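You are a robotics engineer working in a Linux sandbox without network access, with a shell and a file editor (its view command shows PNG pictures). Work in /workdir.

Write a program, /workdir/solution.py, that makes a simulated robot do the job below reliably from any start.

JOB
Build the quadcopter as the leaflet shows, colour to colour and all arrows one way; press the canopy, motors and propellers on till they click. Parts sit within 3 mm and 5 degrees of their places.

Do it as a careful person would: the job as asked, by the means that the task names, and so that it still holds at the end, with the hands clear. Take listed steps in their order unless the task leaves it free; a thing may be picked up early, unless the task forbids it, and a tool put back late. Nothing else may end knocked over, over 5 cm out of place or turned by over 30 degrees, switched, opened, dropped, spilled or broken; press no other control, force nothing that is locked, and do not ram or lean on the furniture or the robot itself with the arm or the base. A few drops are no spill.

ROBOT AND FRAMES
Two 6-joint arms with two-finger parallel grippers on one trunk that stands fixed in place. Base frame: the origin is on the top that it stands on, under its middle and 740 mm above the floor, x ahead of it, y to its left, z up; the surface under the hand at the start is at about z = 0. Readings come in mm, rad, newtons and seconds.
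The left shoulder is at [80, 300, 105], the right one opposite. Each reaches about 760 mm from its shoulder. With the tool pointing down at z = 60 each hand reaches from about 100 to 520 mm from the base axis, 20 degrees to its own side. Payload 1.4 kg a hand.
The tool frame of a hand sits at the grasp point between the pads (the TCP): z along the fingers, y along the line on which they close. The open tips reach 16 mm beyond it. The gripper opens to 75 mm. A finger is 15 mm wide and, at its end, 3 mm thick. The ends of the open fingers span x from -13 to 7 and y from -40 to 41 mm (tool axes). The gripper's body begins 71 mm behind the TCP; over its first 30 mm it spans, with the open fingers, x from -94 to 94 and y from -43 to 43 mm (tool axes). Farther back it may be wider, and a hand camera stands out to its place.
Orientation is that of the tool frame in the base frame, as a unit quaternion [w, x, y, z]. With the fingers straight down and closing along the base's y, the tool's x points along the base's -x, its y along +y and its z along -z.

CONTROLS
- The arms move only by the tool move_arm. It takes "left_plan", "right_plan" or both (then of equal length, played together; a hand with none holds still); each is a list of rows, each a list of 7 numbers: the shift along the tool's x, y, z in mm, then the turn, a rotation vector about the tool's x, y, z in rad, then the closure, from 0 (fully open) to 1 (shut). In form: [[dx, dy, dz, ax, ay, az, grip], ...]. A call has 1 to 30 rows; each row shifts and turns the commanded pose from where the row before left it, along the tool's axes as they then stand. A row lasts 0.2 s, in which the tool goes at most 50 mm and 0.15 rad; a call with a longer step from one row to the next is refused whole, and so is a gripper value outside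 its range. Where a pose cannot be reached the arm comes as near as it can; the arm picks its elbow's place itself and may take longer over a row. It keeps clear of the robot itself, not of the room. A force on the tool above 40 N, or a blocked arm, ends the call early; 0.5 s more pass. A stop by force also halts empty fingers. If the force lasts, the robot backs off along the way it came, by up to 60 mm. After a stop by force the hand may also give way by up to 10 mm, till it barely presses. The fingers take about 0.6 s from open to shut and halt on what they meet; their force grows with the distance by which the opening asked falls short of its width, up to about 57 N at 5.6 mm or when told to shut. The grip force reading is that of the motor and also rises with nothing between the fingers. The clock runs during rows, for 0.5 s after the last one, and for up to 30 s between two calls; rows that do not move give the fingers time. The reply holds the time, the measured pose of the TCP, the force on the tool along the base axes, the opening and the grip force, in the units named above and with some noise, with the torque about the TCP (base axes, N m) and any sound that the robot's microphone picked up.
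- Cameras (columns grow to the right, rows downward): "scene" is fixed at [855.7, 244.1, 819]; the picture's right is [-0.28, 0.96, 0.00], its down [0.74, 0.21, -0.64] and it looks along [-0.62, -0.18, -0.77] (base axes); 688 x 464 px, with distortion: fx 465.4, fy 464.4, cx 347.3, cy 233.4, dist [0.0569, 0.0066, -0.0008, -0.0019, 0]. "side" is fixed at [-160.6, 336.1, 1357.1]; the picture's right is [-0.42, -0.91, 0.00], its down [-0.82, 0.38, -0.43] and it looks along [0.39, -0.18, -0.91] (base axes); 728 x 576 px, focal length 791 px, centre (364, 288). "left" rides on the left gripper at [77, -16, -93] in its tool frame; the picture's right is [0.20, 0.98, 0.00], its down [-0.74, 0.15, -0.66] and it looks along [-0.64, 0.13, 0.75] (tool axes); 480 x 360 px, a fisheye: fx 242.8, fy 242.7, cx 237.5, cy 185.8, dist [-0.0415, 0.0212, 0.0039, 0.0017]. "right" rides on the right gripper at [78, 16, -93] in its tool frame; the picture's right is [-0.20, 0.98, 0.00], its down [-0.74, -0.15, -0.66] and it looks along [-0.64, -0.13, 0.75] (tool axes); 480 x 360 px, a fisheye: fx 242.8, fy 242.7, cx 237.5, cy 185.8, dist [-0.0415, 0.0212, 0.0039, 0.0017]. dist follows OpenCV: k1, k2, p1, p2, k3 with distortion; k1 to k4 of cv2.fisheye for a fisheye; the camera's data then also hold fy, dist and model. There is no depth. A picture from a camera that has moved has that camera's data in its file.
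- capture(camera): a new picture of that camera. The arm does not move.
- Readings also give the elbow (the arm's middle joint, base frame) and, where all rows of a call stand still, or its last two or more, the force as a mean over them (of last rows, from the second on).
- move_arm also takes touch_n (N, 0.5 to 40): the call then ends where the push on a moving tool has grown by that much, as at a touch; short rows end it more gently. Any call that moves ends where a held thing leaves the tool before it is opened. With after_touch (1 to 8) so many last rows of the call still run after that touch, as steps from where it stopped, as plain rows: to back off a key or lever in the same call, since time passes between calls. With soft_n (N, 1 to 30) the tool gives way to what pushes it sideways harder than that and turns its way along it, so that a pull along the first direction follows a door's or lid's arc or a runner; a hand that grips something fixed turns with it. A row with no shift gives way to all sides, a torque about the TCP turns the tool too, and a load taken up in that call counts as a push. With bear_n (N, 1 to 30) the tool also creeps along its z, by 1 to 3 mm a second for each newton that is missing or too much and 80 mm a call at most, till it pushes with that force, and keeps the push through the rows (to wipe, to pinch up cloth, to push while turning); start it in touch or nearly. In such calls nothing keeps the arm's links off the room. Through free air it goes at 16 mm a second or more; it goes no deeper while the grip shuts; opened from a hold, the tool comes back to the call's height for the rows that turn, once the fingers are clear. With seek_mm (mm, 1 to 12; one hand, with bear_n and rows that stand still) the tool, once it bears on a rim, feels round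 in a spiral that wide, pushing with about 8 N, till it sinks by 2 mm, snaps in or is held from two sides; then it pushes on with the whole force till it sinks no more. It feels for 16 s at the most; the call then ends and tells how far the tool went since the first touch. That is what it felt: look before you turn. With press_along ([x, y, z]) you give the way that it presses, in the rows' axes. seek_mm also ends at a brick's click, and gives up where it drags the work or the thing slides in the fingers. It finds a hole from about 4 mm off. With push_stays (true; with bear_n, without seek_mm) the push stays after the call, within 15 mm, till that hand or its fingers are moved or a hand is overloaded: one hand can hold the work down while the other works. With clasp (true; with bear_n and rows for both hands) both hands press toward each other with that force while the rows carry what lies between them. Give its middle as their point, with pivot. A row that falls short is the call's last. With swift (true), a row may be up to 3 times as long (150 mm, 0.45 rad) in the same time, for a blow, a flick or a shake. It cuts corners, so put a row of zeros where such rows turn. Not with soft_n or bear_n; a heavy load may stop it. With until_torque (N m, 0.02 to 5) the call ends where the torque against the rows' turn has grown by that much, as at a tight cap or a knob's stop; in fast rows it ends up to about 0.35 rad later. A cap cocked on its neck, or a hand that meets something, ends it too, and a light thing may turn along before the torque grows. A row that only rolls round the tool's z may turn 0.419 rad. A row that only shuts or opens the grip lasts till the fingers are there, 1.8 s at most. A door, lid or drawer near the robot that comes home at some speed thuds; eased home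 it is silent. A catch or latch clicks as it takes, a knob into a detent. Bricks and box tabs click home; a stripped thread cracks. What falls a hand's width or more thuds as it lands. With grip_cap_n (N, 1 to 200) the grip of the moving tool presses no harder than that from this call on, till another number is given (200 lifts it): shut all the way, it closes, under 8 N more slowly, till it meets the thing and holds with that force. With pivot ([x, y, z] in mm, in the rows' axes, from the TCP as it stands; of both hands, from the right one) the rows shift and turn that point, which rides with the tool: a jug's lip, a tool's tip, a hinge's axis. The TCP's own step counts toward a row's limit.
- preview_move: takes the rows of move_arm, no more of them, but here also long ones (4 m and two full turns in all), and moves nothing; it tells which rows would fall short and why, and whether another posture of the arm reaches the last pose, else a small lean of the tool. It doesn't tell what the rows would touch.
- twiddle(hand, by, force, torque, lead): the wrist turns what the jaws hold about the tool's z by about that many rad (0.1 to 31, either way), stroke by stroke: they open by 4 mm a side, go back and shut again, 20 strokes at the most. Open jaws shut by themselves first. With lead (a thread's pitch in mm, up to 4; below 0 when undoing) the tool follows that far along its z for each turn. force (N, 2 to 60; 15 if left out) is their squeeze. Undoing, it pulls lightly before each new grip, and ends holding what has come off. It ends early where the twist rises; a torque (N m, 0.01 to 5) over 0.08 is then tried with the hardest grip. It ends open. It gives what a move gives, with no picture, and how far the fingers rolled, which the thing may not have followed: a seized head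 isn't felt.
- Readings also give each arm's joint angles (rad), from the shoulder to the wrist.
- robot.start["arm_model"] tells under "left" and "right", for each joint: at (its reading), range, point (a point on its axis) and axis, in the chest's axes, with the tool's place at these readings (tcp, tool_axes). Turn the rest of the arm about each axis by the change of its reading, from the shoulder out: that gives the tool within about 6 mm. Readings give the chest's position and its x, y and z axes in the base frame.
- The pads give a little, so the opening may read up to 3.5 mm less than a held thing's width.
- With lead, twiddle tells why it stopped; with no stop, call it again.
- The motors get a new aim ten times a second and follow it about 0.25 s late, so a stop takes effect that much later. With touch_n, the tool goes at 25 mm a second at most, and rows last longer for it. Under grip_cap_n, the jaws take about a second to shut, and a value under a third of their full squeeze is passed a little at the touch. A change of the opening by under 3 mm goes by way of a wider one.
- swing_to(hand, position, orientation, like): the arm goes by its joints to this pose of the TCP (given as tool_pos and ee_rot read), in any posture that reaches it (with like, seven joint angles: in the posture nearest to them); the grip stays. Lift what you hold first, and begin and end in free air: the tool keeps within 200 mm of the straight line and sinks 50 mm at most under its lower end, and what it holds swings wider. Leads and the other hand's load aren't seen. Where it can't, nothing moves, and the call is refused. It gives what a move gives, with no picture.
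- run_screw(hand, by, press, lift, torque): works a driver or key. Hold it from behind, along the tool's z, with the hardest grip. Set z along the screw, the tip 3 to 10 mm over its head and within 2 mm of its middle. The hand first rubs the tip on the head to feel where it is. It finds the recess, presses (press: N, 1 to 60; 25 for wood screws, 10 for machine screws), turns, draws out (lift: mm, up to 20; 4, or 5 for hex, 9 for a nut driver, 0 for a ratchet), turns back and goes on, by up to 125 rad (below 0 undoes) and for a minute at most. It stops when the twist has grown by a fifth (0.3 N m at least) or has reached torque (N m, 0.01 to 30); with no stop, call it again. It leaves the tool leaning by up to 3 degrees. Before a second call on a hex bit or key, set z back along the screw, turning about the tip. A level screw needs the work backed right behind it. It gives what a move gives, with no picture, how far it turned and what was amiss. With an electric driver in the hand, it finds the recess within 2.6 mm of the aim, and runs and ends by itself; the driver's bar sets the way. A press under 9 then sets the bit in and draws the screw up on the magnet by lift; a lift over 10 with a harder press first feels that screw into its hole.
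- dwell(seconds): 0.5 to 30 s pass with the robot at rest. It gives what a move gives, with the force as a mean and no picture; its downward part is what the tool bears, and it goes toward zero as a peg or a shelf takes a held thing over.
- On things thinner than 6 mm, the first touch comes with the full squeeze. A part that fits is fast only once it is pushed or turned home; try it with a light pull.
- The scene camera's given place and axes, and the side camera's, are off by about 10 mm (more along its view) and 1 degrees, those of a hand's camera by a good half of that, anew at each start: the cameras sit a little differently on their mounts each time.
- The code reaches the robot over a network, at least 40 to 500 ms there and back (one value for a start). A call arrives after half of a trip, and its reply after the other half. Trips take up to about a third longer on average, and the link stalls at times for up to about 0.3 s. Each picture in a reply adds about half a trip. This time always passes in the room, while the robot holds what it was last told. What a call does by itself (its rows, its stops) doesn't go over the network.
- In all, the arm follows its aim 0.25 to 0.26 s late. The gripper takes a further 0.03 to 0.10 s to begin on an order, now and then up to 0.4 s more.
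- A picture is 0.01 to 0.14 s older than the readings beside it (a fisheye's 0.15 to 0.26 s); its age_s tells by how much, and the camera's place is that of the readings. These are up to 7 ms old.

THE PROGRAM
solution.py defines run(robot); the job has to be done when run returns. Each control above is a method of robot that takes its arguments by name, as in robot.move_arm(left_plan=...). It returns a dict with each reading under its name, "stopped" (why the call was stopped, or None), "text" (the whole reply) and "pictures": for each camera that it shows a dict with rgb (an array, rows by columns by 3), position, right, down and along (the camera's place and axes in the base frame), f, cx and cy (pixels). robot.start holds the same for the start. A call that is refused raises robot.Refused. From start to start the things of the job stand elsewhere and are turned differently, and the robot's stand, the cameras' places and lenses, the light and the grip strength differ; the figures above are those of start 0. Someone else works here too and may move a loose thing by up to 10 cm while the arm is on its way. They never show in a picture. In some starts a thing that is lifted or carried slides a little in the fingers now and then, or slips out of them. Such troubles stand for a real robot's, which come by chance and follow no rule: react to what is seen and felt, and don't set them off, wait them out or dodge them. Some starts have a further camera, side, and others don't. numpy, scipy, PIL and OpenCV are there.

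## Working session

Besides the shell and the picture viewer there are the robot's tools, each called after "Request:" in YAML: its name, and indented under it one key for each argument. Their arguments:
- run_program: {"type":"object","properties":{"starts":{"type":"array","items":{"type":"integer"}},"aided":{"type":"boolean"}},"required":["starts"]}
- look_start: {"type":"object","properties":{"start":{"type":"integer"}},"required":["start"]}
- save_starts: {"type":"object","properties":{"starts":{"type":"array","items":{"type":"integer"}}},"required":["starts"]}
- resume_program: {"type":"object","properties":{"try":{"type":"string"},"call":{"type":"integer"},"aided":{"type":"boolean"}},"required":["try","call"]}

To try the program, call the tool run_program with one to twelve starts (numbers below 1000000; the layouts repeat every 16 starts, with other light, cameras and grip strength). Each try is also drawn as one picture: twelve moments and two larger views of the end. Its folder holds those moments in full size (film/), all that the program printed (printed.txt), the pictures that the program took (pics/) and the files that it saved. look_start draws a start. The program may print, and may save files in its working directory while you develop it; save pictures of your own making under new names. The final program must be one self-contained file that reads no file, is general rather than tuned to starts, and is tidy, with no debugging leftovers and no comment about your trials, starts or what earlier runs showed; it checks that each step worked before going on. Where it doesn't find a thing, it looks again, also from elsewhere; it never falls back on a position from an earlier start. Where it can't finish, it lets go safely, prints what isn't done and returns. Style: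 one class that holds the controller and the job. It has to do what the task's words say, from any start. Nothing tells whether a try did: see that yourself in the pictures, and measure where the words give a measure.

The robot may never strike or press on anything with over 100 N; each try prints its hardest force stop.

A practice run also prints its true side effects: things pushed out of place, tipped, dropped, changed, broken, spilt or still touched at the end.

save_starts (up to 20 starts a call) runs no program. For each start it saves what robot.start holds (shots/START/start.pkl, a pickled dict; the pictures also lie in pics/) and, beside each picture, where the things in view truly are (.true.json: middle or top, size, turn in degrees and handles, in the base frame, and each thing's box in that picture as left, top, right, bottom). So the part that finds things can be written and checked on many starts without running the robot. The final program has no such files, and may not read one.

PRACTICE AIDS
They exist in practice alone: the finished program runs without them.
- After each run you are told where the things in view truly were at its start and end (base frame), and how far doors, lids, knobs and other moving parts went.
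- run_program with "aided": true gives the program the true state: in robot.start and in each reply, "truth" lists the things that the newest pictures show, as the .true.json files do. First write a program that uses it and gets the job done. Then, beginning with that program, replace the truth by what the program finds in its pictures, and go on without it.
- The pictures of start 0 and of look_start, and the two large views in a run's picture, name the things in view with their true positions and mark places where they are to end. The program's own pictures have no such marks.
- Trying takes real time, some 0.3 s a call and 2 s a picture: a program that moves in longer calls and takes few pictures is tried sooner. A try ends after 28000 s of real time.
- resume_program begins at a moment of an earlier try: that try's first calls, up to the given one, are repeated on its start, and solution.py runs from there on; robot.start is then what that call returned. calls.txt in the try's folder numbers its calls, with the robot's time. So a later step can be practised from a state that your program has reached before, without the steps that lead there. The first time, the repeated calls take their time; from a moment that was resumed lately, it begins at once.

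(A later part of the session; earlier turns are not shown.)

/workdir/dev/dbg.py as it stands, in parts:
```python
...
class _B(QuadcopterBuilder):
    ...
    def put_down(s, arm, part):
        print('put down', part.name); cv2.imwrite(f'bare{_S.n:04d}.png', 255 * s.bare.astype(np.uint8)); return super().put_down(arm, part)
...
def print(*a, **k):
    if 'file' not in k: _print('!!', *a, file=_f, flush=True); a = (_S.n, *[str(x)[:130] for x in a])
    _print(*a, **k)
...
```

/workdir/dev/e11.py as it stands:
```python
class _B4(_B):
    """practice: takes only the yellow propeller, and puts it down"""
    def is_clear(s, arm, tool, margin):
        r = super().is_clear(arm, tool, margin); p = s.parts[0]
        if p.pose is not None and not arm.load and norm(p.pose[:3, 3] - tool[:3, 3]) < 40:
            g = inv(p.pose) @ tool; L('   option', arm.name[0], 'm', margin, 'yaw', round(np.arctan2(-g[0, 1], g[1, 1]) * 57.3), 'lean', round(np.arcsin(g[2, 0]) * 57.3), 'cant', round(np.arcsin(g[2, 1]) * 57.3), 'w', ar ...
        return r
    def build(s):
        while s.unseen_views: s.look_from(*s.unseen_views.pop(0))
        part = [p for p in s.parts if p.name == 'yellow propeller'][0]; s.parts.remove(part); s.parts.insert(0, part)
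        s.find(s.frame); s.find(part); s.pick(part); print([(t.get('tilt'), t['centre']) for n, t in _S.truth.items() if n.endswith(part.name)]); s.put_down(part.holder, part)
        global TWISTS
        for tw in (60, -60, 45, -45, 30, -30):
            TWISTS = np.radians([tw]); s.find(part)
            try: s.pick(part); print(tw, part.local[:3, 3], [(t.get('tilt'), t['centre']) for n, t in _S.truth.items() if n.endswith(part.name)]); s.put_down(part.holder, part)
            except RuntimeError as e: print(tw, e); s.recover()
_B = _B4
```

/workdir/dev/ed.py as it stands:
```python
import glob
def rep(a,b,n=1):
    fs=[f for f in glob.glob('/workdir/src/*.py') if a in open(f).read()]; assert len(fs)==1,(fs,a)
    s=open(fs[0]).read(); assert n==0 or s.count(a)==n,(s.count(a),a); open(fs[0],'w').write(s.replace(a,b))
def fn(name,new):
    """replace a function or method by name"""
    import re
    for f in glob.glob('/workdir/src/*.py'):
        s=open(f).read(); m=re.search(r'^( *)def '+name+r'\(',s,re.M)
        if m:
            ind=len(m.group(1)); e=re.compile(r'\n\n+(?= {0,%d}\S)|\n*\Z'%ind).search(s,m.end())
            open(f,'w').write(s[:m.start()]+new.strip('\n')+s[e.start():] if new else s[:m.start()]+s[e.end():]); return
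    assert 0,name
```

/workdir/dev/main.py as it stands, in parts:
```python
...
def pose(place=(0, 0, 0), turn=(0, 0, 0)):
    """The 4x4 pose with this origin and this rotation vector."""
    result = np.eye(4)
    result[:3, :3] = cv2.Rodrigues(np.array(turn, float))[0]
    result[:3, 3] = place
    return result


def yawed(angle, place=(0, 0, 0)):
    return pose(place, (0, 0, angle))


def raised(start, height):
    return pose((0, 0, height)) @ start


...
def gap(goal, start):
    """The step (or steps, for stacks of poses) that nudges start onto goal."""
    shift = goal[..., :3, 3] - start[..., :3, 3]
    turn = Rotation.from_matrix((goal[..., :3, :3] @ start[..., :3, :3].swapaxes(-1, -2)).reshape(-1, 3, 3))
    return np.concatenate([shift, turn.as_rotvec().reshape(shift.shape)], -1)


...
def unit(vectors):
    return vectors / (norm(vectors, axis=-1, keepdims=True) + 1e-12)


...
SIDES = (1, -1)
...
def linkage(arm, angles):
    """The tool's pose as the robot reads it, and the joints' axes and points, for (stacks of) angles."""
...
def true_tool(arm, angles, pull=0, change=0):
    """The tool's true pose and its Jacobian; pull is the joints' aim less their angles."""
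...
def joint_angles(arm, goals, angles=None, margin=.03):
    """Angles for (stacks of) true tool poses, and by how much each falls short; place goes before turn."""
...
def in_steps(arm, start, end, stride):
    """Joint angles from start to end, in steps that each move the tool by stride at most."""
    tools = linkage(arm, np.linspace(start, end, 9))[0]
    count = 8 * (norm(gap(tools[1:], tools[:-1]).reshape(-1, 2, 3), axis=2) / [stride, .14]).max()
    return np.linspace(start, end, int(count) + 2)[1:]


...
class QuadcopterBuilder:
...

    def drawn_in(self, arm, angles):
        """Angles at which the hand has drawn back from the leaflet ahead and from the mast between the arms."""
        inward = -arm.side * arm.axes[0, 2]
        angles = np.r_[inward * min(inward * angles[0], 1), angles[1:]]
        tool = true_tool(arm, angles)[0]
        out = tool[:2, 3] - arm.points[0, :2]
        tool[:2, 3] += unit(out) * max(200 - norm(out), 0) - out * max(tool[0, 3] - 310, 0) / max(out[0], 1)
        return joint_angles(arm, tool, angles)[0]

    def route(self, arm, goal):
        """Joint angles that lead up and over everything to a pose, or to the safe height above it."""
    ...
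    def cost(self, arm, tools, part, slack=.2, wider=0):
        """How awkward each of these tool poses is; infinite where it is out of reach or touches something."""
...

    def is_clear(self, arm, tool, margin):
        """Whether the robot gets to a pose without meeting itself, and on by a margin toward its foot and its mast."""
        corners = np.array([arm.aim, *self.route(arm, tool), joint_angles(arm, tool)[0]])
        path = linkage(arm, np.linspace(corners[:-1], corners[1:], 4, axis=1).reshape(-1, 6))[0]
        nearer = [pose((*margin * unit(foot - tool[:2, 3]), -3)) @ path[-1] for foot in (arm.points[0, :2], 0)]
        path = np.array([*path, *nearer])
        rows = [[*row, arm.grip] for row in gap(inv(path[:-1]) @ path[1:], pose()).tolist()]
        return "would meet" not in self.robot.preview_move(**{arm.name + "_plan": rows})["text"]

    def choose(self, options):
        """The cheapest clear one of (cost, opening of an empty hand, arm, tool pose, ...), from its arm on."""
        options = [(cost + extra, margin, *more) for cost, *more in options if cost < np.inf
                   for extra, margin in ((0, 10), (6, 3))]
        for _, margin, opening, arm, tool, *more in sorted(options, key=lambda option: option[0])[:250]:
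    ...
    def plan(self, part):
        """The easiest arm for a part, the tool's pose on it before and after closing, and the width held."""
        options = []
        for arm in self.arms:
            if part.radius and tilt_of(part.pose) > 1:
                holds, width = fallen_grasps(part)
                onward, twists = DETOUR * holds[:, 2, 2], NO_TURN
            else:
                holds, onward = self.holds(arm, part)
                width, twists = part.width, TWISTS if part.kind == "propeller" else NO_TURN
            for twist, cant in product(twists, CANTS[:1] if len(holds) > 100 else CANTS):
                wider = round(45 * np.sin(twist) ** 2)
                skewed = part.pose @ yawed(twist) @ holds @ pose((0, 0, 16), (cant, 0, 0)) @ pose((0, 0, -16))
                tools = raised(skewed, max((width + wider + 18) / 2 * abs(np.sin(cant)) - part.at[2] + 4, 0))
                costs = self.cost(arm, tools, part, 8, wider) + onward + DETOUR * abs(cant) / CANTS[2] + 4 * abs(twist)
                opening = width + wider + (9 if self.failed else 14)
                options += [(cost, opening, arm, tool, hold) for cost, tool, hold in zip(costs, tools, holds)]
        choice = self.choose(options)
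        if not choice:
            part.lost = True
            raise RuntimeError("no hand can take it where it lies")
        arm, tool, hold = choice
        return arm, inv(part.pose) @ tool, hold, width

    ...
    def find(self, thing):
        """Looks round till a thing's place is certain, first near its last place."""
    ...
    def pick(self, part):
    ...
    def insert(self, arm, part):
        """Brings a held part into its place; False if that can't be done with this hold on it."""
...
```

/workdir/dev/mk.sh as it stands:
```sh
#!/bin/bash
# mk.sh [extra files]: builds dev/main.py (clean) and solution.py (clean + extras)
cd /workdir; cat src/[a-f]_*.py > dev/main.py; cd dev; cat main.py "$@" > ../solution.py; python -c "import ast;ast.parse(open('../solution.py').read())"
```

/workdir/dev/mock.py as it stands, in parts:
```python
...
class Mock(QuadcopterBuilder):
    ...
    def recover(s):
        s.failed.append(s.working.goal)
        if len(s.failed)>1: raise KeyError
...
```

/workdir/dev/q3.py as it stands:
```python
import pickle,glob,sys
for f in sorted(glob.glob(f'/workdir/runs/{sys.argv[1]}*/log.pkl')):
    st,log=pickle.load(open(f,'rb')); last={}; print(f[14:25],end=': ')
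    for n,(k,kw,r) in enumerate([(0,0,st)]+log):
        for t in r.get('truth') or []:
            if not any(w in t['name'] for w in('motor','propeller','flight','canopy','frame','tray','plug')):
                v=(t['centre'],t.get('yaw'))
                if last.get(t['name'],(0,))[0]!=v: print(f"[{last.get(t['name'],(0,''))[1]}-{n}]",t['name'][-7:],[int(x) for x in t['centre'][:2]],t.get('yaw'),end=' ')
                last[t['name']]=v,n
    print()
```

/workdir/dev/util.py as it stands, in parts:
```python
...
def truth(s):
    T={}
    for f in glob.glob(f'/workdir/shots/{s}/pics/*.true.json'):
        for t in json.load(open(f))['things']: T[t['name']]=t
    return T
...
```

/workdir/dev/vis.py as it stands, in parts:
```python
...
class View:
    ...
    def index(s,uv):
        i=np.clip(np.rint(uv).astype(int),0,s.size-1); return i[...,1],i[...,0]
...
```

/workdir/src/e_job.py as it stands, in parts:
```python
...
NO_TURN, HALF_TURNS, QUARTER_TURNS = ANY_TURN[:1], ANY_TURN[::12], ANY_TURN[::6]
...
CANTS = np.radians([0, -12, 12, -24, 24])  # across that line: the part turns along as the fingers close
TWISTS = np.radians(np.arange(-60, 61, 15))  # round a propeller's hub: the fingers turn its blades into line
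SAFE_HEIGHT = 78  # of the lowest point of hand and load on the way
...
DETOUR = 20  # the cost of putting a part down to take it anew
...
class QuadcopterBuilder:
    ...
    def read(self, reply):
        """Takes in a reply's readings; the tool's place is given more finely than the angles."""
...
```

```bash
cd /workdir/dev; ./lg 028_start23 140 240 250 | grep -v "option.*False\|look_from\|LOOK\|local" | grep -B3 "out of reach" | cut -c1-260; ./lg 028_start70 70 190 150 | grep -v "preview\|option.*False\|set_fingers"
```

```text
150 preview left hand would fall short: row 1, 2, 15, 16, 17, 18, 19, 20, 21 (row 1: the arm would meet the other arm; short by 27.0 mm and 0.07 rad; no clear posture reaches the last pose from here; it does with
151 preview left hand would fall short: row 1, 2, 17, 18, 19, 20, 21 (row 1: the arm would meet the other arm; short by 27.0 mm and 0.07 rad; no clear posture reaches the last pose from here; it does with the too
152 preview left hand would fall short: row 1, 2 (row 1: the arm would meet the other arm; short by 27.0 mm and 0.07 rad; another posture of the arm reaches the last pose)
153 l pick>plan>choose>take_turn>park>travel [205.4 -95.3 90.2] w 61.0 F [2 -11 2] left hand out of reach, approached as far as the arm can: row 2 (row 2: the arm would meet the other arm; short by 4.0 mm and 0.017 rad)
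--
!! -45 [0.5 -0.1 20.5] [(2, [192.0, -20.0, 84.0])]
!! put down yellow propeller
193 preview left hand would fall short: row 15, 16, 17, 18, 19, 20, 21 (row 15: the arm would meet the other arm; short by 17.0 mm and 0.035 rad; no clear posture reaches the last pose from here; it does with the
195 l put_down>travel [189.2 -72.5 102. ] w 12.0 F [-4 12 -5] left hand out of reach, approached as far as the arm can: row 4 (row 4: the arm would meet the other arm; short by 6.0 mm and 0.017 rad)
--
212 preview left hand would fall short: row 17, 18, 19, 20, 21 (row 17: the arm would meet the other arm; short by 26.0 mm and 0.0 rad; no clear posture reaches the last pose from here; it does with the tool turn
213 preview left hand would fall short: row 14, 15, 16, 17, 18, 19, 20, 21 (row 14: the arm would meet the other arm; short by 22.0 mm and 0.052 rad; another posture of the arm reaches the last pose)
214 preview left hand would fall short: row 17, 18, 19, 20, 21 (row 17: the arm would meet the other arm; short by 26.0 mm and 0.0 rad; another posture of the arm reaches the last pose)
216 l put_down>travel [231.3 -94.8 99. ] w 11.8 F [-2 11 -4] left hand out of reach, approached as far as the arm can: row 27 (row 27: the arm would meet the other arm; short by 20.0 mm and 0.052 rad)
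--
233 preview left hand would fall short: row 6, 7, 9, 10, 11 (row 6: the arm would meet the other arm; short by 26.0 mm and 0.035 rad; another posture of the arm reaches the last pose)
234 preview left hand would fall short: row 21, 22, 23, 24, 25 (row 21: the arm would meet the other arm; short by 28.0 mm and 0.0 rad; another posture of the arm reaches the last pose)
235 preview left hand would fall short: row 19, 21, 22, 23, 24, 25 (row 19: the arm would meet the other arm; short by 33.0 mm and 0.07 rad; no clear posture reaches the last pose from here; it does with the tool
237 l put_down>travel [243.7 -120.9 108.6] w 11.8 F [-1 6 -2] left hand out of reach, approached as far as the arm can: row 24 (row 24: the arm would meet the other arm; short by 22.0 mm and 0.052 rad)
 option l m 10 yaw -30 lean 20 cant 0 w 37.2 True
== PICK yellow propeller left [84.4 419.5 10.8] tilt 5.8 lean 20 20 q [-1.5 0.1 2.3 1.2 1.5 0. ]
178 l pick>travel [82.6 426.4 97.8] w 37.2 F [1 4 0] 
180 l pick>confirm LOOK ypr90 bo55 ca?14 ymo92
181 l pick>settle [82.2 429.3 49.3] w 37.2 F [-1 -1 2] 
182 l pick>confirm LOOK ypr?0L ymo88
```

```bash
cd /workdir/dev; export OMP_NUM_THREADS=1; cat > /tmp/e.py <<'E'
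import sys; sys.path.insert(0,'/workdir/dev')
from ed import *
rep('TWISTS = np.radians(np.arange(-60, 61, 15))','TWISTS = np.radians(np.arange(-45, 46, 15))')
rep('''                costs = self.cost(arm, tools, part, 8, wider) + onward + DETOUR * abs(cant) / CANTS[2] + 4 * abs(twist)
''','''                risk = DETOUR * abs(cant) / CANTS[2] + 12 * twist ** 2
                costs = self.cost(arm, tools, part, 8, wider) + onward + risk
''')
fn('drawn_in','''
    def drawn_in(self, arm, angles):
        """Angles at which the hand has drawn back from the leaflet ahead, the mast and the other arm."""
        inward = -arm.side * arm.axes[0, 2]
        angles = np.r_[inward * min(inward * angles[0], 1), angles[1:]]
        tool = true_tool(arm, angles)[0]
        out = (tool @ [0, 0, -110, 1])[:2] - arm.points[0, :2]
        tool[:2, 3] += unit(out) * np.clip(norm(out), 200, 230) - out
        return joint_angles(arm, tool, angles)[0]
''')
fn('is_clear','''
    def is_clear(self, arm, tool, margin):
        """Whether the robot gets to a pose without meeting itself, with a margin to all sides on its way down."""
        corners = [arm.aim, *self.route(arm, tool)]
        over = np.vstack([arm.aim, *[in_steps(arm, *leg, 40) for leg in zip(corners, corners[1:])]])
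        heights = np.linspace((true_tool(arm, corners[-1])[0] - tool)[2, 3], -3, 4)
        down = linkage(arm, joint_angles(arm, np.array([raised(tool, height) for height in heights]))[0])[0]
        path = linkage(arm, over[np.linspace(0, len(over) - 1, 15).astype(int)])[0]
        for side, order in zip(QUARTER_TURNS, SIDES * 2):
            path = np.vstack([path, pose(margin * yawed(side)[:3, 0]) @ down[::order]])
        rows = [[*row, arm.grip] for row in gap(inv(path[:-1]) @ path[1:], pose()).tolist()]
        return "would meet" not in self.robot.preview_move(**{arm.name + "_plan": rows})["text"]
''')
E
python /tmp/e.py
python - <<'E'
s=open('e11.py').read()
s=s[:s.index("        s.find(s.frame); s.find(part); s.pick")]+'''        global TWISTS
        for tw in (None, None, 45, -45, 30, -30, 45, -45):
            if tw: TWISTS = np.radians([tw])
            s.find(s.frame); s.find(part)
            try:
                if not part.holder: s.pick(part)
                print(tw, part.local[:3, 3], [(t.get('tilt'), t['centre']) for n, t in _S.truth.items() if n.endswith(part.name)]); s.put_down(part.holder, part)
            except RuntimeError as e: print(tw, e); s.recover()
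_B = _B4
'''
open('e11.py','w').write(s)
E
./mk.sh dbg.py e11.py; (python mock.py 0 1 2 3 4 5 6 7 > /tmp/a1.txt & python mock.py 8 9 10 11 12 13 14 15 > /tmp/a2.txt; wait); cat /tmp/a1.txt /tmp/a2.txt
```

```text
0 10s 374 bbo:l10 gmo:r30 ymo:l10 gpr:l10 ypr:l10 bpr:r20 [The quadcopter is built.] {'mast': (26, 't')}
1 13s 377 bba:l10 cca:r10 ypr:l10 bpr:r10 [The quadcopter is built.] {'mast': (26, 't')}
2 13s 404 bba:l10 bbo:l10 DOWN[150  99]t0 cca:l10 rmo:l10 ymo:l10 rpr:l10 ypr:l20 bpr:r20 [The quadcopter is built.] {'mast': (26, 't')}
3 10s 371 cca:l20 bmo:l10 ypr:l20 [The quadcopter is built.] {'mast': (17, 'bmot'), 'leaf': (-7, 't')}
4 11s 376 bba:l10 bbo:l10 cca:r10 rpr:r10 gpr:r10 [The quadcopter is built.] {'mast': (26, 't')}
5 11s 377 rmo:l10 bmo:l20 ypr:l20 bpr:l10 [The quadcopter is built.] {'mast': (25, 't'), 'leaf': (61, 't')}
6 11s 368 bbo:l10 cca:l20 ymo:l10 rpr:l10 ypr:l10c bpr:l10 [The quadcopter is built.] {'mast': (26, 't'), 'leaf': (-4, 'rprm')}
7 10s 383 bba:l20 cca:r10 rmo:l10 bmo:r10 rpr:l20c bpr:r10 [The quadcopter is built.] {'mast': (26, 't'), 'leaf': (28, 'bprm')}
8 10s 384 bbo:r10 cca:r10 gmo:r10 bmo:r10 ypr:l10 [The quadcopter is built.] {'mast': (25, 't')}
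9 11s 373 cca:l10 rmo:l10 gmo:l10 gpr:r20 ypr:l0c bpr:r20 [The quadcopter is built.] {'mast': (26, 't')}
10 11s 383 bbo:l10 cca:r10 rpr:l10 gpr:r20 ypr:l10 bpr:r10 [The quadcopter is built.] {'mast': (25, 't'), 'leaf': (56, 'bbom')}
11 13s 397 bbo:l10 cca:l10 gmo:r10 rpr:l73 DOWN[405   0]t20 rpr:r10 ypr:l10 bpr:r10 [The quadcopter is built.] {'mast': (16, 'gmot')}
12 11s 381 bbo:l10 cca:r10 rmo:l10 gmo:r20 bmo:r20 rpr:l10 gpr:l10 bpr:r10 [The quadcopter is built.] {'mast': (25, 't')}
13 12s 408 bba:l30 DOWN[224  45]t0 bbo:l10 ymo:l10 ypr:l20 [The quadcopter is built.] {'mast': (26, 't'), 'leaf': (23, 'yprm')}
14 11s 379 bba:l10 bbo:r10 ymo:l20 bmo:r10 rpr:l10 ypr:l20 [The quadcopter is built.] {'mast': (26, 't')}
15 11s 392 bba:r10 bbo:r10 DOWN[225  19]t0 rmo:l30 ymo:r20 bmo:r10 gpr:r10 ypr:l30 [The quadcopter is built.] {'mast': (26, 't')}
```

Request:
run_program:
  starts: [55,38,70,54,23]
  aided: true

```text
start 55: the program ran to its end; ended at 493 s after 307 calls; force stops 0; side effects: none; picture: runs/029_start55/film.png
truly, at the start (base frame, mm): quadcopter frame middle [341.0, 53.0, 22.0], turned -92.0 degrees; flight battery middle [382.0, 229.0, 13.0], turned -54.0 degrees; flight board middle [298.0, 194.0, 16.0], turned -116.0 degrees; canopy middle [181.0, 71.0, 22.0], turned 1.0 degrees; red motor middle [237.0, 439.0, 15.0], turned -156.0 degrees; green motor middle [404.0, -79.0, 19.0], turned -77.0 degrees; yellow motor middle [234.0, 177.0, 15.0], turned -104.0 degrees; blue motor middle [143.0, -55.0, 15.0], turned -162.0 degrees; red propeller middle [558.0, 389.0, 8.0], turned -73.0 degrees; green propeller middle [229.0, -242.0, 9.0], turned 92.0 degrees; yellow propeller middle [134.0, 215.0, 8.0], turned 62.0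 degrees; blue propeller middle [399.0, -156.0, 12.0], turned -50.0 degrees; first quadcopter tray middle [330.0, 295.0, 6.0], turned -90.0 degrees; second quadcopter tray middle [339.0, -144.0, 6.0], turned -93.0 degrees; purple plug middle [536.0, 501.0, 7.0], turned 90.0 degrees; purple plug middle [536.0, 559.0, 7.0], turned 90.0 degrees
truly, at the end (base frame, mm): quadcopter frame middle [341.0, 53.0, 22.0], turned -92.0 degrees; flight battery middle [382.0, 229.0, 13.0], turned -54.0 degrees; flight board middle [298.0, 194.0, 16.0], turned -116.0 degrees; canopy middle [181.0, 71.0, 22.0], turned 1.0 degrees; red motor middle [237.0, 439.0, 15.0], turned -156.0 degrees; green motor middle [404.0, -79.0, 19.0], turned -77.0 degrees; yellow motor middle [234.0, 177.0, 15.0], turned -104.0 degrees; blue motor middle [143.0, -55.0, 15.0], turned -162.0 degrees; red propeller middle [558.0, 389.0, 8.0], turned -73.0 degrees; green propeller middle [229.0, -242.0, 9.0], turned 92.0 degrees; yellow propeller middle [167.0, 175.0, 8.0], turned -179.0 degrees; blue propeller middle [399.0, -156.0, 12.0], turned -50.0 degrees; first quadcopter tray middle [330.0, 295.0, 6.0], turned -90.0 degrees; second quadcopter tray middle [339.0, -144.0, 6.0], turned -93.0 degrees; quadcopter leaflet middle [597.0, -37.0, 133.0], turned -96.0 degrees
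121 None [ 3.6 -0.4 24. ] [(3, [135.0, 214.0, 85.0])]
121 put down yellow propeller
146 None [ 2.4 -0.1 22.3] [(1, [173.0, -108.0, 82.0])]
146 put down yellow propeller
168 45 [ 1.4 -0.4 20.9] [(0, [202.0, -19.0, 83.0])]
168 put down yellow propeller
199 -45 [ 7.7 -0.1 22.3] [(6, [180.0, -120.0, 83.0])]
199 put down yellow propeller
221 30 [ 0.1 -0.1 19.2] [(4, [194.0, -18.0, 84.0])]
221 put down yellow propeller
247 -30 [-0.1 -0.1 22.2] [(1, [175.0, -121.0, 86.0])]
247 put down yellow propeller
269 45 [-1.3 -0.1 19.8] [(7, [293.0, 309.0, 88.0])]
269 put down yellow propeller
296 -45 [-2.2  0.2 20.8] [(16, [157.0, 295.0, 88.0])]
296 put down yellow propeller

start 38: the program ran to its end; ended at 468 s after 406 calls; force stops 0; side effects: none; picture: runs/029_start38/film.png
truly, at the start (base frame, mm): quadcopter frame middle [398.0, 134.0, 22.0], turned 177.0 degrees; flight battery middle [362.0, 260.0, 9.0], turned 158.0 degrees; flight board middle [368.0, 484.0, 17.0], turned 117.0 degrees; canopy middle [390.0, -55.0, 26.0], turned -90.0 degrees; red motor middle [271.0, 109.0, 15.0], turned 138.0 degrees; green motor middle [375.0, 20.0, 19.0], turned 35.0 degrees; yellow motor middle [207.0, 382.0, 15.0], turned -167.0 degrees; blue motor middle [197.0, 126.0, 15.0], turned 128.0 degrees; red propeller middle [471.0, 444.0, 8.0], turned -40.0 degrees; green propeller middle [137.0, -101.0, 8.0], turned 157.0 degrees; yellow propeller middle [84.0, 428.0, 8.0], turned 123.0 degrees; blue propeller middle [452.0, 10.0, 9.0], turned 8.0 degrees; first quadcopter tray middle [330.0, 395.0, 6.0], turned -90.0 degrees; quadcopter leaflet middle [636.0, 235.0, 133.0], turned -85.0 degrees; second quadcopter tray middle [330.0, -55.0, 6.0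], turned -90.0 degrees; purple plug middle [536.0, 601.0, 7.0], turned 90.0 degrees
truly, at the end (base frame, mm): quadcopter frame middle [399.0, 133.0, 22.0], turned 177.0 degrees; flight battery middle [362.0, 260.0, 9.0], turned 158.0 degrees; flight board middle [368.0, 484.0, 17.0], turned 117.0 degrees; canopy middle [390.0, -55.0, 26.0], turned -90.0 degrees; red motor middle [271.0, 109.0, 15.0], turned 138.0 degrees; green motor middle [375.0, 20.0, 19.0], turned 35.0 degrees; yellow motor middle [207.0, 382.0, 15.0], turned -167.0 degrees; blue motor middle [197.0, 126.0, 15.0], turned 128.0 degrees; red propeller middle [471.0, 444.0, 8.0], turned -40.0 degrees; green propeller middle [137.0, -101.0, 8.0], turned 157.0 degrees; yellow propeller middle [198.0, 191.0, 8.0], turned 0.0 degrees; blue propeller middle [452.0, 10.0, 9.0], turned 8.0 degrees; first quadcopter tray middle [330.0, 395.0, 6.0], turned -90.0 degrees; second quadcopter tray middle [330.0, -55.0, 6.0], turned -90.0 degrees; quadcopter leaflet middle [636.0, 235.0, 133.0], turned -85.0 degrees
245 None [-2.6  0.3 23.1] [(6, [86.0, 428.0, 83.0])]
245 put down yellow propeller
267 None [-0.  -0.  20.8] [(0, [247.0, 175.0, 86.0])]
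267 put down yellow propeller
290 45 [-0.2  0.  22.6] [(3, [154.0, 6.0, 84.0])]
290 put down yellow propeller
311 -45 [ 3.7 -0.2 20.4] [(0, [136.0, 107.0, 88.0])]
311 put down yellow propeller
332 30 [ 1.4 -0.1 21.3] [(0, [243.0, 172.0, 87.0])]
332 put down yellow propeller
353 -30 [ 1.5  0.  22.5] [(2, [167.0, 76.0, 86.0])]
353 put down yellow propeller
375 45 [ 4.2 -0.2 21.8] [(6, [140.0, 0.0, 86.0])]
375 put down yellow propeller
396 -45 [ 1.1 -0.2 21.9] [(2, [145.0, 83.0, 86.0])]
396 put down yellow propeller

start 70: the program ran to its end; ended at 547 s after 409 calls; force stops 0; side effects: none; picture: runs/029_start70/film.png
truly, at the start (base frame, mm): quadcopter frame middle [398.0, 134.0, 22.0], turned 177.0 degrees; flight battery middle [362.0, 260.0, 9.0], turned 158.0 degrees; flight board middle [368.0, 484.0, 17.0], turned 117.0 degrees; canopy middle [390.0, -55.0, 26.0], turned -90.0 degrees; red motor middle [271.0, 109.0, 15.0], turned 138.0 degrees; green motor middle [375.0, 20.0, 19.0], turned 35.0 degrees; yellow motor middle [207.0, 382.0, 15.0], turned -167.0 degrees; blue motor middle [197.0, 126.0, 15.0], turned 128.0 degrees; red propeller middle [471.0, 444.0, 8.0], turned -40.0 degrees; green propeller middle [137.0, -101.0, 8.0], turned 157.0 degrees; yellow propeller middle [84.0, 428.0, 8.0], turned 123.0 degrees; blue propeller middle [452.0, 10.0, 9.0], turned 8.0 degrees; first quadcopter tray middle [330.0, 395.0, 6.0], turned -90.0 degrees; quadcopter leaflet middle [636.0, 235.0, 133.0], turned -85.0 degrees; second quadcopter tray middle [330.0, -55.0, 6.0], turned -90.0 degrees; purple plug middle [536.0, 601.0, 7.0], turned 90.0 degrees
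truly, at the end (base frame, mm): quadcopter frame middle [398.0, 134.0, 22.0], turned 177.0 degrees; flight battery middle [362.0, 260.0, 9.0], turned 158.0 degrees; flight board middle [368.0, 484.0, 17.0], turned 117.0 degrees; canopy middle [390.0, -55.0, 26.0], turned -90.0 degrees; red motor middle [271.0, 109.0, 15.0], turned 138.0 degrees; green motor middle [375.0, 20.0, 19.0], turned 35.0 degrees; yellow motor middle [207.0, 382.0, 15.0], turned -167.0 degrees; blue motor middle [197.0, 126.0, 15.0], turned 128.0 degrees; red propeller middle [471.0, 444.0, 8.0], turned -40.0 degrees; green propeller middle [137.0, -101.0, 8.0], turned 157.0 degrees; yellow propeller middle [246.0, 165.0, 8.0], turned -29.0 degrees; blue propeller middle [452.0, 10.0, 9.0], turned 8.0 degrees; second quadcopter tray middle [330.0, -55.0, 6.0], turned -90.0 degrees; first quadcopter tray middle [330.0, 395.0, 6.0], turned -90.0 degrees; quadcopter leaflet middle [636.0, 235.0, 133.0], turned -85.0 degrees
246 None [-4.5  0.6 21.4] [(2, [85.0, 429.0, 83.0])]
246 put down yellow propeller
269 None [ 0.5  0.  22.9] [(0, [246.0, 174.0, 86.0])]
269 put down yellow propeller
292 45 [-1.5 -0.  22. ] [(10, [162.0, -16.0, 85.0])]
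292 put down yellow propeller
314 -45 [ 1.1 -0.3 21.6] [(2, [168.0, 73.0, 88.0])]
314 put down yellow propeller
335 30 [ 2.2 -0.1 20.2] [(1, [232.0, 177.0, 86.0])]
335 put down yellow propeller
357 -30 [ 1.2 -0.4 21.8] [(2, [166.0, 41.0, 85.0])]
357 put down yellow propeller
378 45 [ 0.5  0.1 20.8] [(1, [247.0, 170.0, 86.0])]
378 put down yellow propeller
399 -45 [ 1.3 -0.1 21.8] [(0, [152.0, 86.0, 85.0])]
399 put down yellow propeller

start 54: the program ran to its end; ended at 506 s after 406 calls; force stops 0; side effects: none; picture: runs/029_start54/film.png
truly, at the start (base frame, mm): quadcopter frame middle [398.0, 134.0, 22.0], turned 177.0 degrees; flight battery middle [362.0, 260.0, 9.0], turned 158.0 degrees; flight board middle [368.0, 484.0, 17.0], turned 117.0 degrees; canopy middle [390.0, -55.0, 26.0], turned -90.0 degrees; red motor middle [271.0, 109.0, 15.0], turned 138.0 degrees; green motor middle [375.0, 20.0, 19.0], turned 35.0 degrees; yellow motor middle [207.0, 382.0, 15.0], turned -167.0 degrees; blue motor middle [197.0, 126.0, 15.0], turned 128.0 degrees; red propeller middle [471.0, 444.0, 8.0], turned -40.0 degrees; green propeller middle [137.0, -101.0, 8.0], turned 157.0 degrees; yellow propeller middle [84.0, 428.0, 8.0], turned 123.0 degrees; blue propeller middle [452.0, 10.0, 9.0], turned 8.0 degrees; first quadcopter tray middle [330.0, 395.0, 6.0], turned -90.0 degrees; quadcopter leaflet middle [636.0, 235.0, 133.0], turned -85.0 degrees; second quadcopter tray middle [330.0, -55.0, 6.0], turned -90.0 degrees; purple plug middle [536.0, 601.0, 7.0], turned 90.0 degrees
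truly, at the end (base frame, mm): quadcopter frame middle [398.0, 134.0, 22.0], turned 177.0 degrees; flight battery middle [362.0, 260.0, 9.0], turned 158.0 degrees; flight board middle [368.0, 484.0, 17.0], turned 117.0 degrees; canopy middle [390.0, -55.0, 26.0], turned -90.0 degrees; red motor middle [271.0, 109.0, 15.0], turned 138.0 degrees; green motor middle [375.0, 20.0, 19.0], turned 35.0 degrees; yellow motor middle [207.0, 382.0, 15.0], turned -167.0 degrees; blue motor middle [197.0, 126.0, 15.0], turned 128.0 degrees; red propeller middle [471.0, 444.0, 8.0], turned -40.0 degrees; green propeller middle [137.0, -101.0, 8.0], turned 157.0 degrees; yellow propeller middle [142.0, -12.0, 8.0], turned -60.0 degrees; blue propeller middle [452.0, 10.0, 9.0], turned 8.0 degrees; second quadcopter tray middle [330.0, -55.0, 6.0], turned -90.0 degrees
242 None [-3.5  0.3 23.5] [(5, [85.0, 428.0, 83.0])]
242 put down yellow propeller
264 None [ 1.  -0.2 21.5] [(0, [141.0, 89.0, 85.0])]
264 put down yellow propeller
285 45 [-1.  -0.1 20.9] [(1, [164.0, -5.0, 83.0])]
285 put down yellow propeller
307 -45 [ 2.3  0.  21.4] [(1, [152.0, 87.0, 87.0])]
307 put down yellow propeller
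328 30 [-2.9 -0.2 20.4] [(6, [146.0, 165.0, 88.0])]
328 put down yellow propeller
351 -30 [ 2.5 -0.2 23.1] [(0, [167.0, 46.0, 86.0])]
351 put down yellow propeller
373 45 [ 4.4 -0.  22.9] [(1, [242.0, 168.0, 85.0])]
373 put down yellow propeller
395 -45 [ 0.8 -0.2 23.4] [(1, [158.0, 80.0, 85.0])]
395 put down yellow propeller

start 23: the program ran to its end; ended at 496 s after 343 calls; force stops 0; side effects: none; picture: runs/029_start23/film.png
truly, at the start (base frame, mm): quadcopter frame middle [341.0, 53.0, 22.0], turned -92.0 degrees; flight battery middle [382.0, 229.0, 13.0], turned -54.0 degrees; flight board middle [298.0, 194.0, 16.0], turned -116.0 degrees; canopy middle [181.0, 71.0, 22.0], turned 1.0 degrees; red motor middle [237.0, 439.0, 15.0], turned -156.0 degrees; green motor middle [404.0, -79.0, 19.0], turned -77.0 degrees; yellow motor middle [234.0, 177.0, 15.0], turned -104.0 degrees; blue motor middle [143.0, -55.0, 15.0], turned -162.0 degrees; red propeller middle [558.0, 389.0, 8.0], turned -73.0 degrees; green propeller middle [229.0, -242.0, 9.0], turned 92.0 degrees; yellow propeller middle [134.0, 215.0, 8.0], turned 62.0 degrees; blue propeller middle [399.0, -156.0, 12.0], turned -50.0 degrees; first quadcopter tray middle [330.0, 295.0, 6.0], turned -90.0 degrees; second quadcopter tray middle [339.0, -144.0, 6.0], turned -93.0 degrees; purple plug middle [536.0, 501.0, 7.0], turned 90.0 degrees; purple plug middle [536.0, 559.0, 7.0], turned 90.0 degrees
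truly, at the end (base frame, mm): quadcopter frame middle [341.0, 53.0, 22.0], turned -92.0 degrees; flight battery middle [382.0, 229.0, 13.0], turned -54.0 degrees; flight board middle [298.0, 194.0, 16.0], turned -116.0 degrees; canopy middle [181.0, 71.0, 22.0], turned 1.0 degrees; red motor middle [237.0, 439.0, 15.0], turned -156.0 degrees; green motor middle [404.0, -79.0, 19.0], turned -77.0 degrees; yellow motor middle [234.0, 177.0, 15.0], turned -104.0 degrees; blue motor middle [143.0, -55.0, 15.0], turned -162.0 degrees; red propeller middle [558.0, 389.0, 8.0], turned -73.0 degrees; green propeller middle [229.0, -242.0, 9.0], turned 92.0 degrees; yellow propeller middle [191.0, -20.0, 8.0], turned -60.0 degrees; blue propeller middle [399.0, -156.0, 12.0], turned -50.0 degrees; second quadcopter tray middle [339.0, -144.0, 6.0], turned -93.0 degrees; first quadcopter tray middle [330.0, 295.0, 6.0], turned -90.0 degrees; quadcopter leaflet middle [597.0, -37.0, 133.0], turned -96.0 degrees
125 None [-0.7  0.2 21.6] [(4, [134.0, 215.0, 84.0])]
125 put down yellow propeller
148 None [ 0.6 -0.2 20.4] [(0, [173.0, 164.0, 82.0])]
148 put down yellow propeller
178 45 [ 4.6 -0.2 23.4] [(1, [177.0, -108.0, 82.0])]
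178 put down yellow propeller
200 -45 [-0.5 -0.2 19.4] [(5, [163.0, 229.0, 86.0])]
200 put down yellow propeller
246 30 [-1.3 -0.2 23.6] [(3, [151.0, -199.0, 89.0])]
246 put down yellow propeller
272 -30 [ 2.6 -0.1 21.4] [(3, [177.0, -107.0, 84.0])]
272 put down yellow propeller
310 45 [-3.7  0.2 23.5] [(3, [166.0, -177.0, 84.0])]
310 put down yellow propeller
333 -45 [ 1.7 -0.1 21.1] [(3, [175.0, -106.0, 82.0])]
333 put down yellow propeller
```

```bash
cd /workdir/dev; for s in 55 23 38 70 54; do echo "--- $s"; awk '/== PICK/{print; exit} /option/{n++; if($NF=="True") print n, $0}' ../runs/029_start$s/dbg.txt; ./lg 029_start$s 0 999 150 | grep -A2 " pick LOOK" | grep -v "^--" | sed -E 's/.*(ypr[^ ]*).*/\1/; s/!! ([^ ]*) \[[^]]*\]/\1/' | paste - - - ; done; python q3.py 029; grep -B1 option ../runs/029_start38/dbg.txt | grep -v "^--\|set_fingers" | sed -E 's/.*fall short: (row[^(]*)\(.*short by ([0-9.]+).*/\1 \2/' | paste - - | head -125 | awk 'NR>60' | cut -c1-130 | grep "m 3" | head -50
```

```text
--- 55
36    option l m 10 yaw 165 lean -30 cant 0 w 29.2 True
== PICK yellow propeller left [130.3 214.8   0.1] tilt 1.2 lean 30 30 q [ 0.4 -0.5  2.6  1.2  1.1 -2. ] (2.3s)
ypr78	 local [3.6 -0.4 24. ] [-3.4 -0.5 -16.1]	None [(3, [135.0, 214.0, 85.0])]
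ypr91	 local [2.4 -0.1 22.3] [-0.2 0.2 0.4]	None [(1, [173.0, -108.0, 82.0])]
ypr90	 local [1.4 -0.4 20.9] [-0.6 3.7 -10.8]	45 [(0, [202.0, -19.0, 83.0])]
ypr86	 local [7.7 -0.1 22.3] [0.5 6.3 -2.2]	-45 [(6, [180.0, -120.0, 83.0])]
ypr87	 local [0.1 -0.1 19.2] [0.2 -0.6 -5.1]	30 [(4, [194.0, -18.0, 84.0])]
ypr97	 local [-0.1 -0.1 22.2] [0.1 -0.1 -2.5]	-30 [(1, [175.0, -121.0, 86.0])]
ypr91	 local [-1.3 -0.1 19.8] [-0.1 6. -11. ]	45 [(7, [293.0, 309.0, 88.0])]
ypr67	 local [-2.2 0.2 20.8] [1.5 4.1 -9.2]	-45 [(16, [157.0, 295.0, 88.0])]
--- 23
39    option l m 10 yaw -30 lean 20 cant 0 w 37.5 True
== PICK yellow propeller left [132.  214.6   1. ] tilt 0.7 lean 20 20 q [ 0.2 -0.2  2.5  1.1  1.3  0.7] (2.3s)
ypr83	 local [-0.7 0.2 21.6] [2.3 5.2 -12.8]	None [(4, [134.0, 215.0, 84.0])]
ypr93	 local [0.6 -0.2 20.4] [-0.6 -0. 0.4]	None [(0, [173.0, 164.0, 82.0])]
ypr82	 local [4.6 -0.2 23.4] [-1.6 -2.2 -12.2]	45 [(1, [177.0, -108.0, 82.0])]
ypr90	 local [-0.5 -0.2 19.4] [-0.5 5.1 2. ]	-45 [(5, [163.0, 229.0, 86.0])]
ypr78	 local [-1.3 -0.2 23.6] [-0.4 0.8 0.6]	30 [(3, [151.0, -199.0, 89.0])]
ypr87	 local [2.6 -0.1 21.4] [-0.1 0.8 2.5]	-30 [(3, [177.0, -107.0, 84.0])]
ypr97	 local [-3.7 0.2 23.5] [1.5 -0. -2.5]	45 [(3, [166.0, -177.0, 84.0])]
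ypr84	 local [1.7 -0.1 21.1] [-0. -0.4 -1.9]	-45 [(3, [175.0, -106.0, 82.0])]
--- 38
96    option l m 10 yaw -45 lean 30 cant 0 w 48.4 True
== PICK yellow propeller left [ 83.4 424.2   1.1] tilt 0.4 lean 30 30 q [-1.4  0.3  2.2  1.2  1.6 -0. ] (2.8s)
ypr86	 local [-2.6 0.3 23.1] [2.5 -0.4 -9.4]	None [(6, [86.0, 428.0, 83.0])]
ypr85	 local [-0. -0. 20.8] [-0. -0.2 -0.3]	None [(0, [247.0, 175.0, 86.0])]
ypr?32	 local [-0.2 0. 22.6] [0. 0.1 0. ]	45 [(3, [154.0, 6.0, 84.0])]
ypr94	 local [3.7 -0.2 20.4] [-0.1 -1.3 -1.4]	-45 [(0, [136.0, 107.0, 88.0])]
ypr91	 local [1.4 -0.1 21.3] [0. -0.5 6.4]	30 [(0, [243.0, 172.0, 87.0])]
ypr96	 local [1.5 0. 22.5] [-0. -0. -1.2]	-30 [(2, [167.0, 76.0, 86.0])]
ypr94	 local [4.2 -0.2 21.8] [0.3 5.9 -3.5]	45 [(6, [140.0, 0.0, 86.0])]
ypr84	 local [1.1 -0.2 21.9] [-1.1 -0.4 -12.5]	-45 [(2, [145.0, 83.0, 86.0])]
--- 70
97    option l m 10 yaw -45 lean 30 cant 0 w 48.0 True
== PICK yellow propeller left [ 84.1 423.9   2. ] tilt 0.4 lean 30 30 q [-1.4  0.3  2.2  1.2  1.6 -0. ] (2.8s)
ypr95	 local [-4.5 0.6 21.4] [4.6 -1.7 -15.4]	None [(2, [85.0, 429.0, 83.0])]
ypr98	 local [0.5 0. 22.9] [0.3 -0.2 -0.2]	None [(0, [246.0, 174.0, 86.0])]
ypr93	 local [-1.5 -0. 22. ] [0.5 0.6 0.6]	45 [(10, [162.0, -16.0, 85.0])]
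ypr93	 local [1.1 -0.3 21.6] [-0.7 -1.4 -12.8]	-45 [(2, [168.0, 73.0, 88.0])]
ypr94	 local [2.2 -0.1 20.2] [0.3 -0.3 11.9]	30 [(1, [232.0, 177.0, 86.0])]
ypr98	 local [1.2 -0.4 21.8] [-1.3 -2.5 -16.7]	-30 [(2, [166.0, 41.0, 85.0])]
ypr91	 local [0.5 0.1 20.8] [0.6 -0.5 6.3]	45 [(1, [247.0, 170.0, 86.0])]
ypr94	 local [1.3 -0.1 21.8] [0. -0.3 1.7]	-45 [(0, [152.0, 86.0, 85.0])]
--- 54
96    option l m 10 yaw -45 lean 30 cant 0 w 48.9 True
== PICK yellow propeller left [ 83.4 424.3   1.4] tilt 0.2 lean 30 30 q [-1.4  0.3  2.2  1.2  1.6 -0. ] (2.8s)
ypr90	 local [-3.5 0.3 23.5] [2.6 4.2 -11.8]	None [(5, [85.0, 428.0, 83.0])]
ypr95	 local [1. -0.2 21.5] [-0.5 0.1 0.7]	None [(0, [141.0, 89.0, 85.0])]
ypr95	 local [-1. -0.1 20.9] [0.4 0.3 -9. ]	45 [(1, [164.0, -5.0, 83.0])]
ypr97	 local [2.3 0. 21.4] [0.4 -1.2 9.2]	-45 [(1, [152.0, 87.0, 87.0])]
ypr86	 local [-2.9 -0.2 20.4] [-0.6 1.6 3.2]	30 [(6, [146.0, 165.0, 88.0])]
ypr97	 local [2.5 -0.2 23.1] [-0.7 -0.1 -9.3]	-30 [(0, [167.0, 46.0, 86.0])]
ypr87	 local [4.4 -0. 22.9] [0.2 -1.3 2. ]	45 [(1, [242.0, 168.0, 85.0])]
ypr95	 local [0.8 -0.2 23.4] [-1.3 -0.9 -14.8]	-45 [(1, [158.0, 80.0, 85.0])]
029_start23: [-8] leaflet [597, -37] -96.0 
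029_start38: [-0] leaflet [636, 235] -85.0 
029_start54: [-0] leaflet [636, 235] -85.0 
029_start55: [-8] leaflet [597, -37] -96.0 
029_start70: [-0] leaflet [636, 235] -85.0 
row 17, 18, 19, 20, 24, 25, 26, 27, 28, 29  19.0	   option l m 3 yaw -150 lean 20 cant 0 w 37.4 False
row 18, 27, 28  3.0	   option l m 3 yaw -15 lean 0 cant 0 w 29.2 False
row 17, 18, 19, 20, 24, 25, 26, 27, 28, 29  23.0	   option l m 3 yaw -150 lean 0 cant 0 w 37.4 False
row 16, 17, 18, 19, 20, 24, 25, 26, 27, 28, 29  3.0	   option l m 3 yaw -150 lean -10 cant 0 w 37.4 False
row 16, 17, 18, 19, 20, 21, 24, 25, 26, 27, 28, 29  6.0	   option l m 3 yaw 30 lean -10 cant 0 w 37.4 False
row 16, 17, 18, 19, 20, 21, 24, 25, 26, 27, 28, 29  5.0	   option l m 3 yaw 30 lean -20 cant 0 w 37.4 False
row 16, 17, 18, 19, 30  5.0	   option l m 3 yaw 30 lean 0 cant 0 w 37.4 False
row 17, 18, 19, 20, 24, 25, 26, 27, 28, 29  19.0	   option l m 3 yaw -150 lean 30 cant 0 w 37.4 False
row 16, 17, 18, 22, 26, 27, 30  3.0	   option l m 3 yaw 15 lean 20 cant 0 w 29.2 False
row 17, 18, 22, 26, 27, 30  25.0	   option l m 3 yaw 0 lean 20 cant 0 w 26.1 False
row 28, 29, 30  6.0	   option l m 3 yaw -15 lean 10 cant 0 w 29.2 False
row 16, 17, 18, 21, 22, 25, 26, 29, 30  3.0	   option l m 3 yaw 30 lean -30 cant 0 w 37.4 False
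row 16, 17, 18, 22, 26, 30  6.0	   option l m 3 yaw 30 lean 10 cant 0 w 37.4 False
row 16, 17, 18, 19, 22, 26, 30  6.0	   option l m 3 yaw 30 lean 20 cant 0 w 37.4 False
row 28, 29, 30  4.0	   option l m 3 yaw -15 lean 20 cant 0 w 29.2 False
row 16, 17, 18, 21, 22, 25, 26, 27, 29, 30  3.0	   option l m 3 yaw 15 lean 30 cant 0 w 29.2 False
row 17, 18, 21, 22, 25, 26, 27, 29, 30  24.0	   option l m 3 yaw 0 lean 30 cant 0 w 26.1 False
row 16, 17, 18, 21, 22, 25, 26, 29, 30  7.0	   option l m 3 yaw 30 lean 30 cant 0 w 37.4 False
row 16, 17, 18, 19, 20, 21, 24, 25, 26, 27, 28, 29  6.0	   option l m 3 yaw 45 lean -10 cant 0 w 48.4 False
row 16, 17, 18, 19, 20, 21, 24, 25, 26, 27, 28, 29  3.0	   option l m 3 yaw -135 lean 10 cant 0 w 48.4 False
row 16, 17, 18, 19, 20, 21, 24, 25, 26, 27, 28, 29  5.0	   option l m 3 yaw -135 lean -10 cant 0 w 48.4 False
row 16, 17, 18, 19, 20, 21, 24, 25, 26, 27, 28, 29  4.0	   option l m 3 yaw -135 lean 0 cant 0 w 48.4 False
row 16, 17, 18, 19, 20, 21, 24, 25, 26, 27, 28, 29  6.0	   option l m 3 yaw 45 lean 0 cant 0 w 48.4 False
row 16, 17, 18, 19, 20, 21, 24, 25, 26, 27, 28, 29  6.0	   option l m 3 yaw 45 lean 10 cant 0 w 48.4 False
row 16, 17, 18, 19, 20, 21, 24, 25, 26, 27, 28, 29  5.0	   option l m 3 yaw 45 lean -20 cant 0 w 48.4 False
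row 16, 17, 18, 19, 20, 21, 24, 25, 26, 27, 28, 29  3.0	   option l m 3 yaw -135 lean 20 cant 0 w 48.4 False
row 28, 29, 30  5.0	   option l m 3 yaw -15 lean 30 cant 0 w 29.2 False
row 16, 17, 18, 19, 20, 21, 24, 25, 26, 27, 28, 29  6.0	   option l m 3 yaw -135 lean -20 cant 0 w 48.4 False
row 16, 17, 18, 19, 20, 21, 24, 25, 26, 27, 28, 29  8.0	   option l m 3 yaw 45 lean 20 cant 0 w 48.4 False
row 16, 17, 18, 19, 20, 21, 24, 25, 26, 27, 28, 29  5.0	   option l m 3 yaw -135 lean 30 cant 0 w 48.4 False
```

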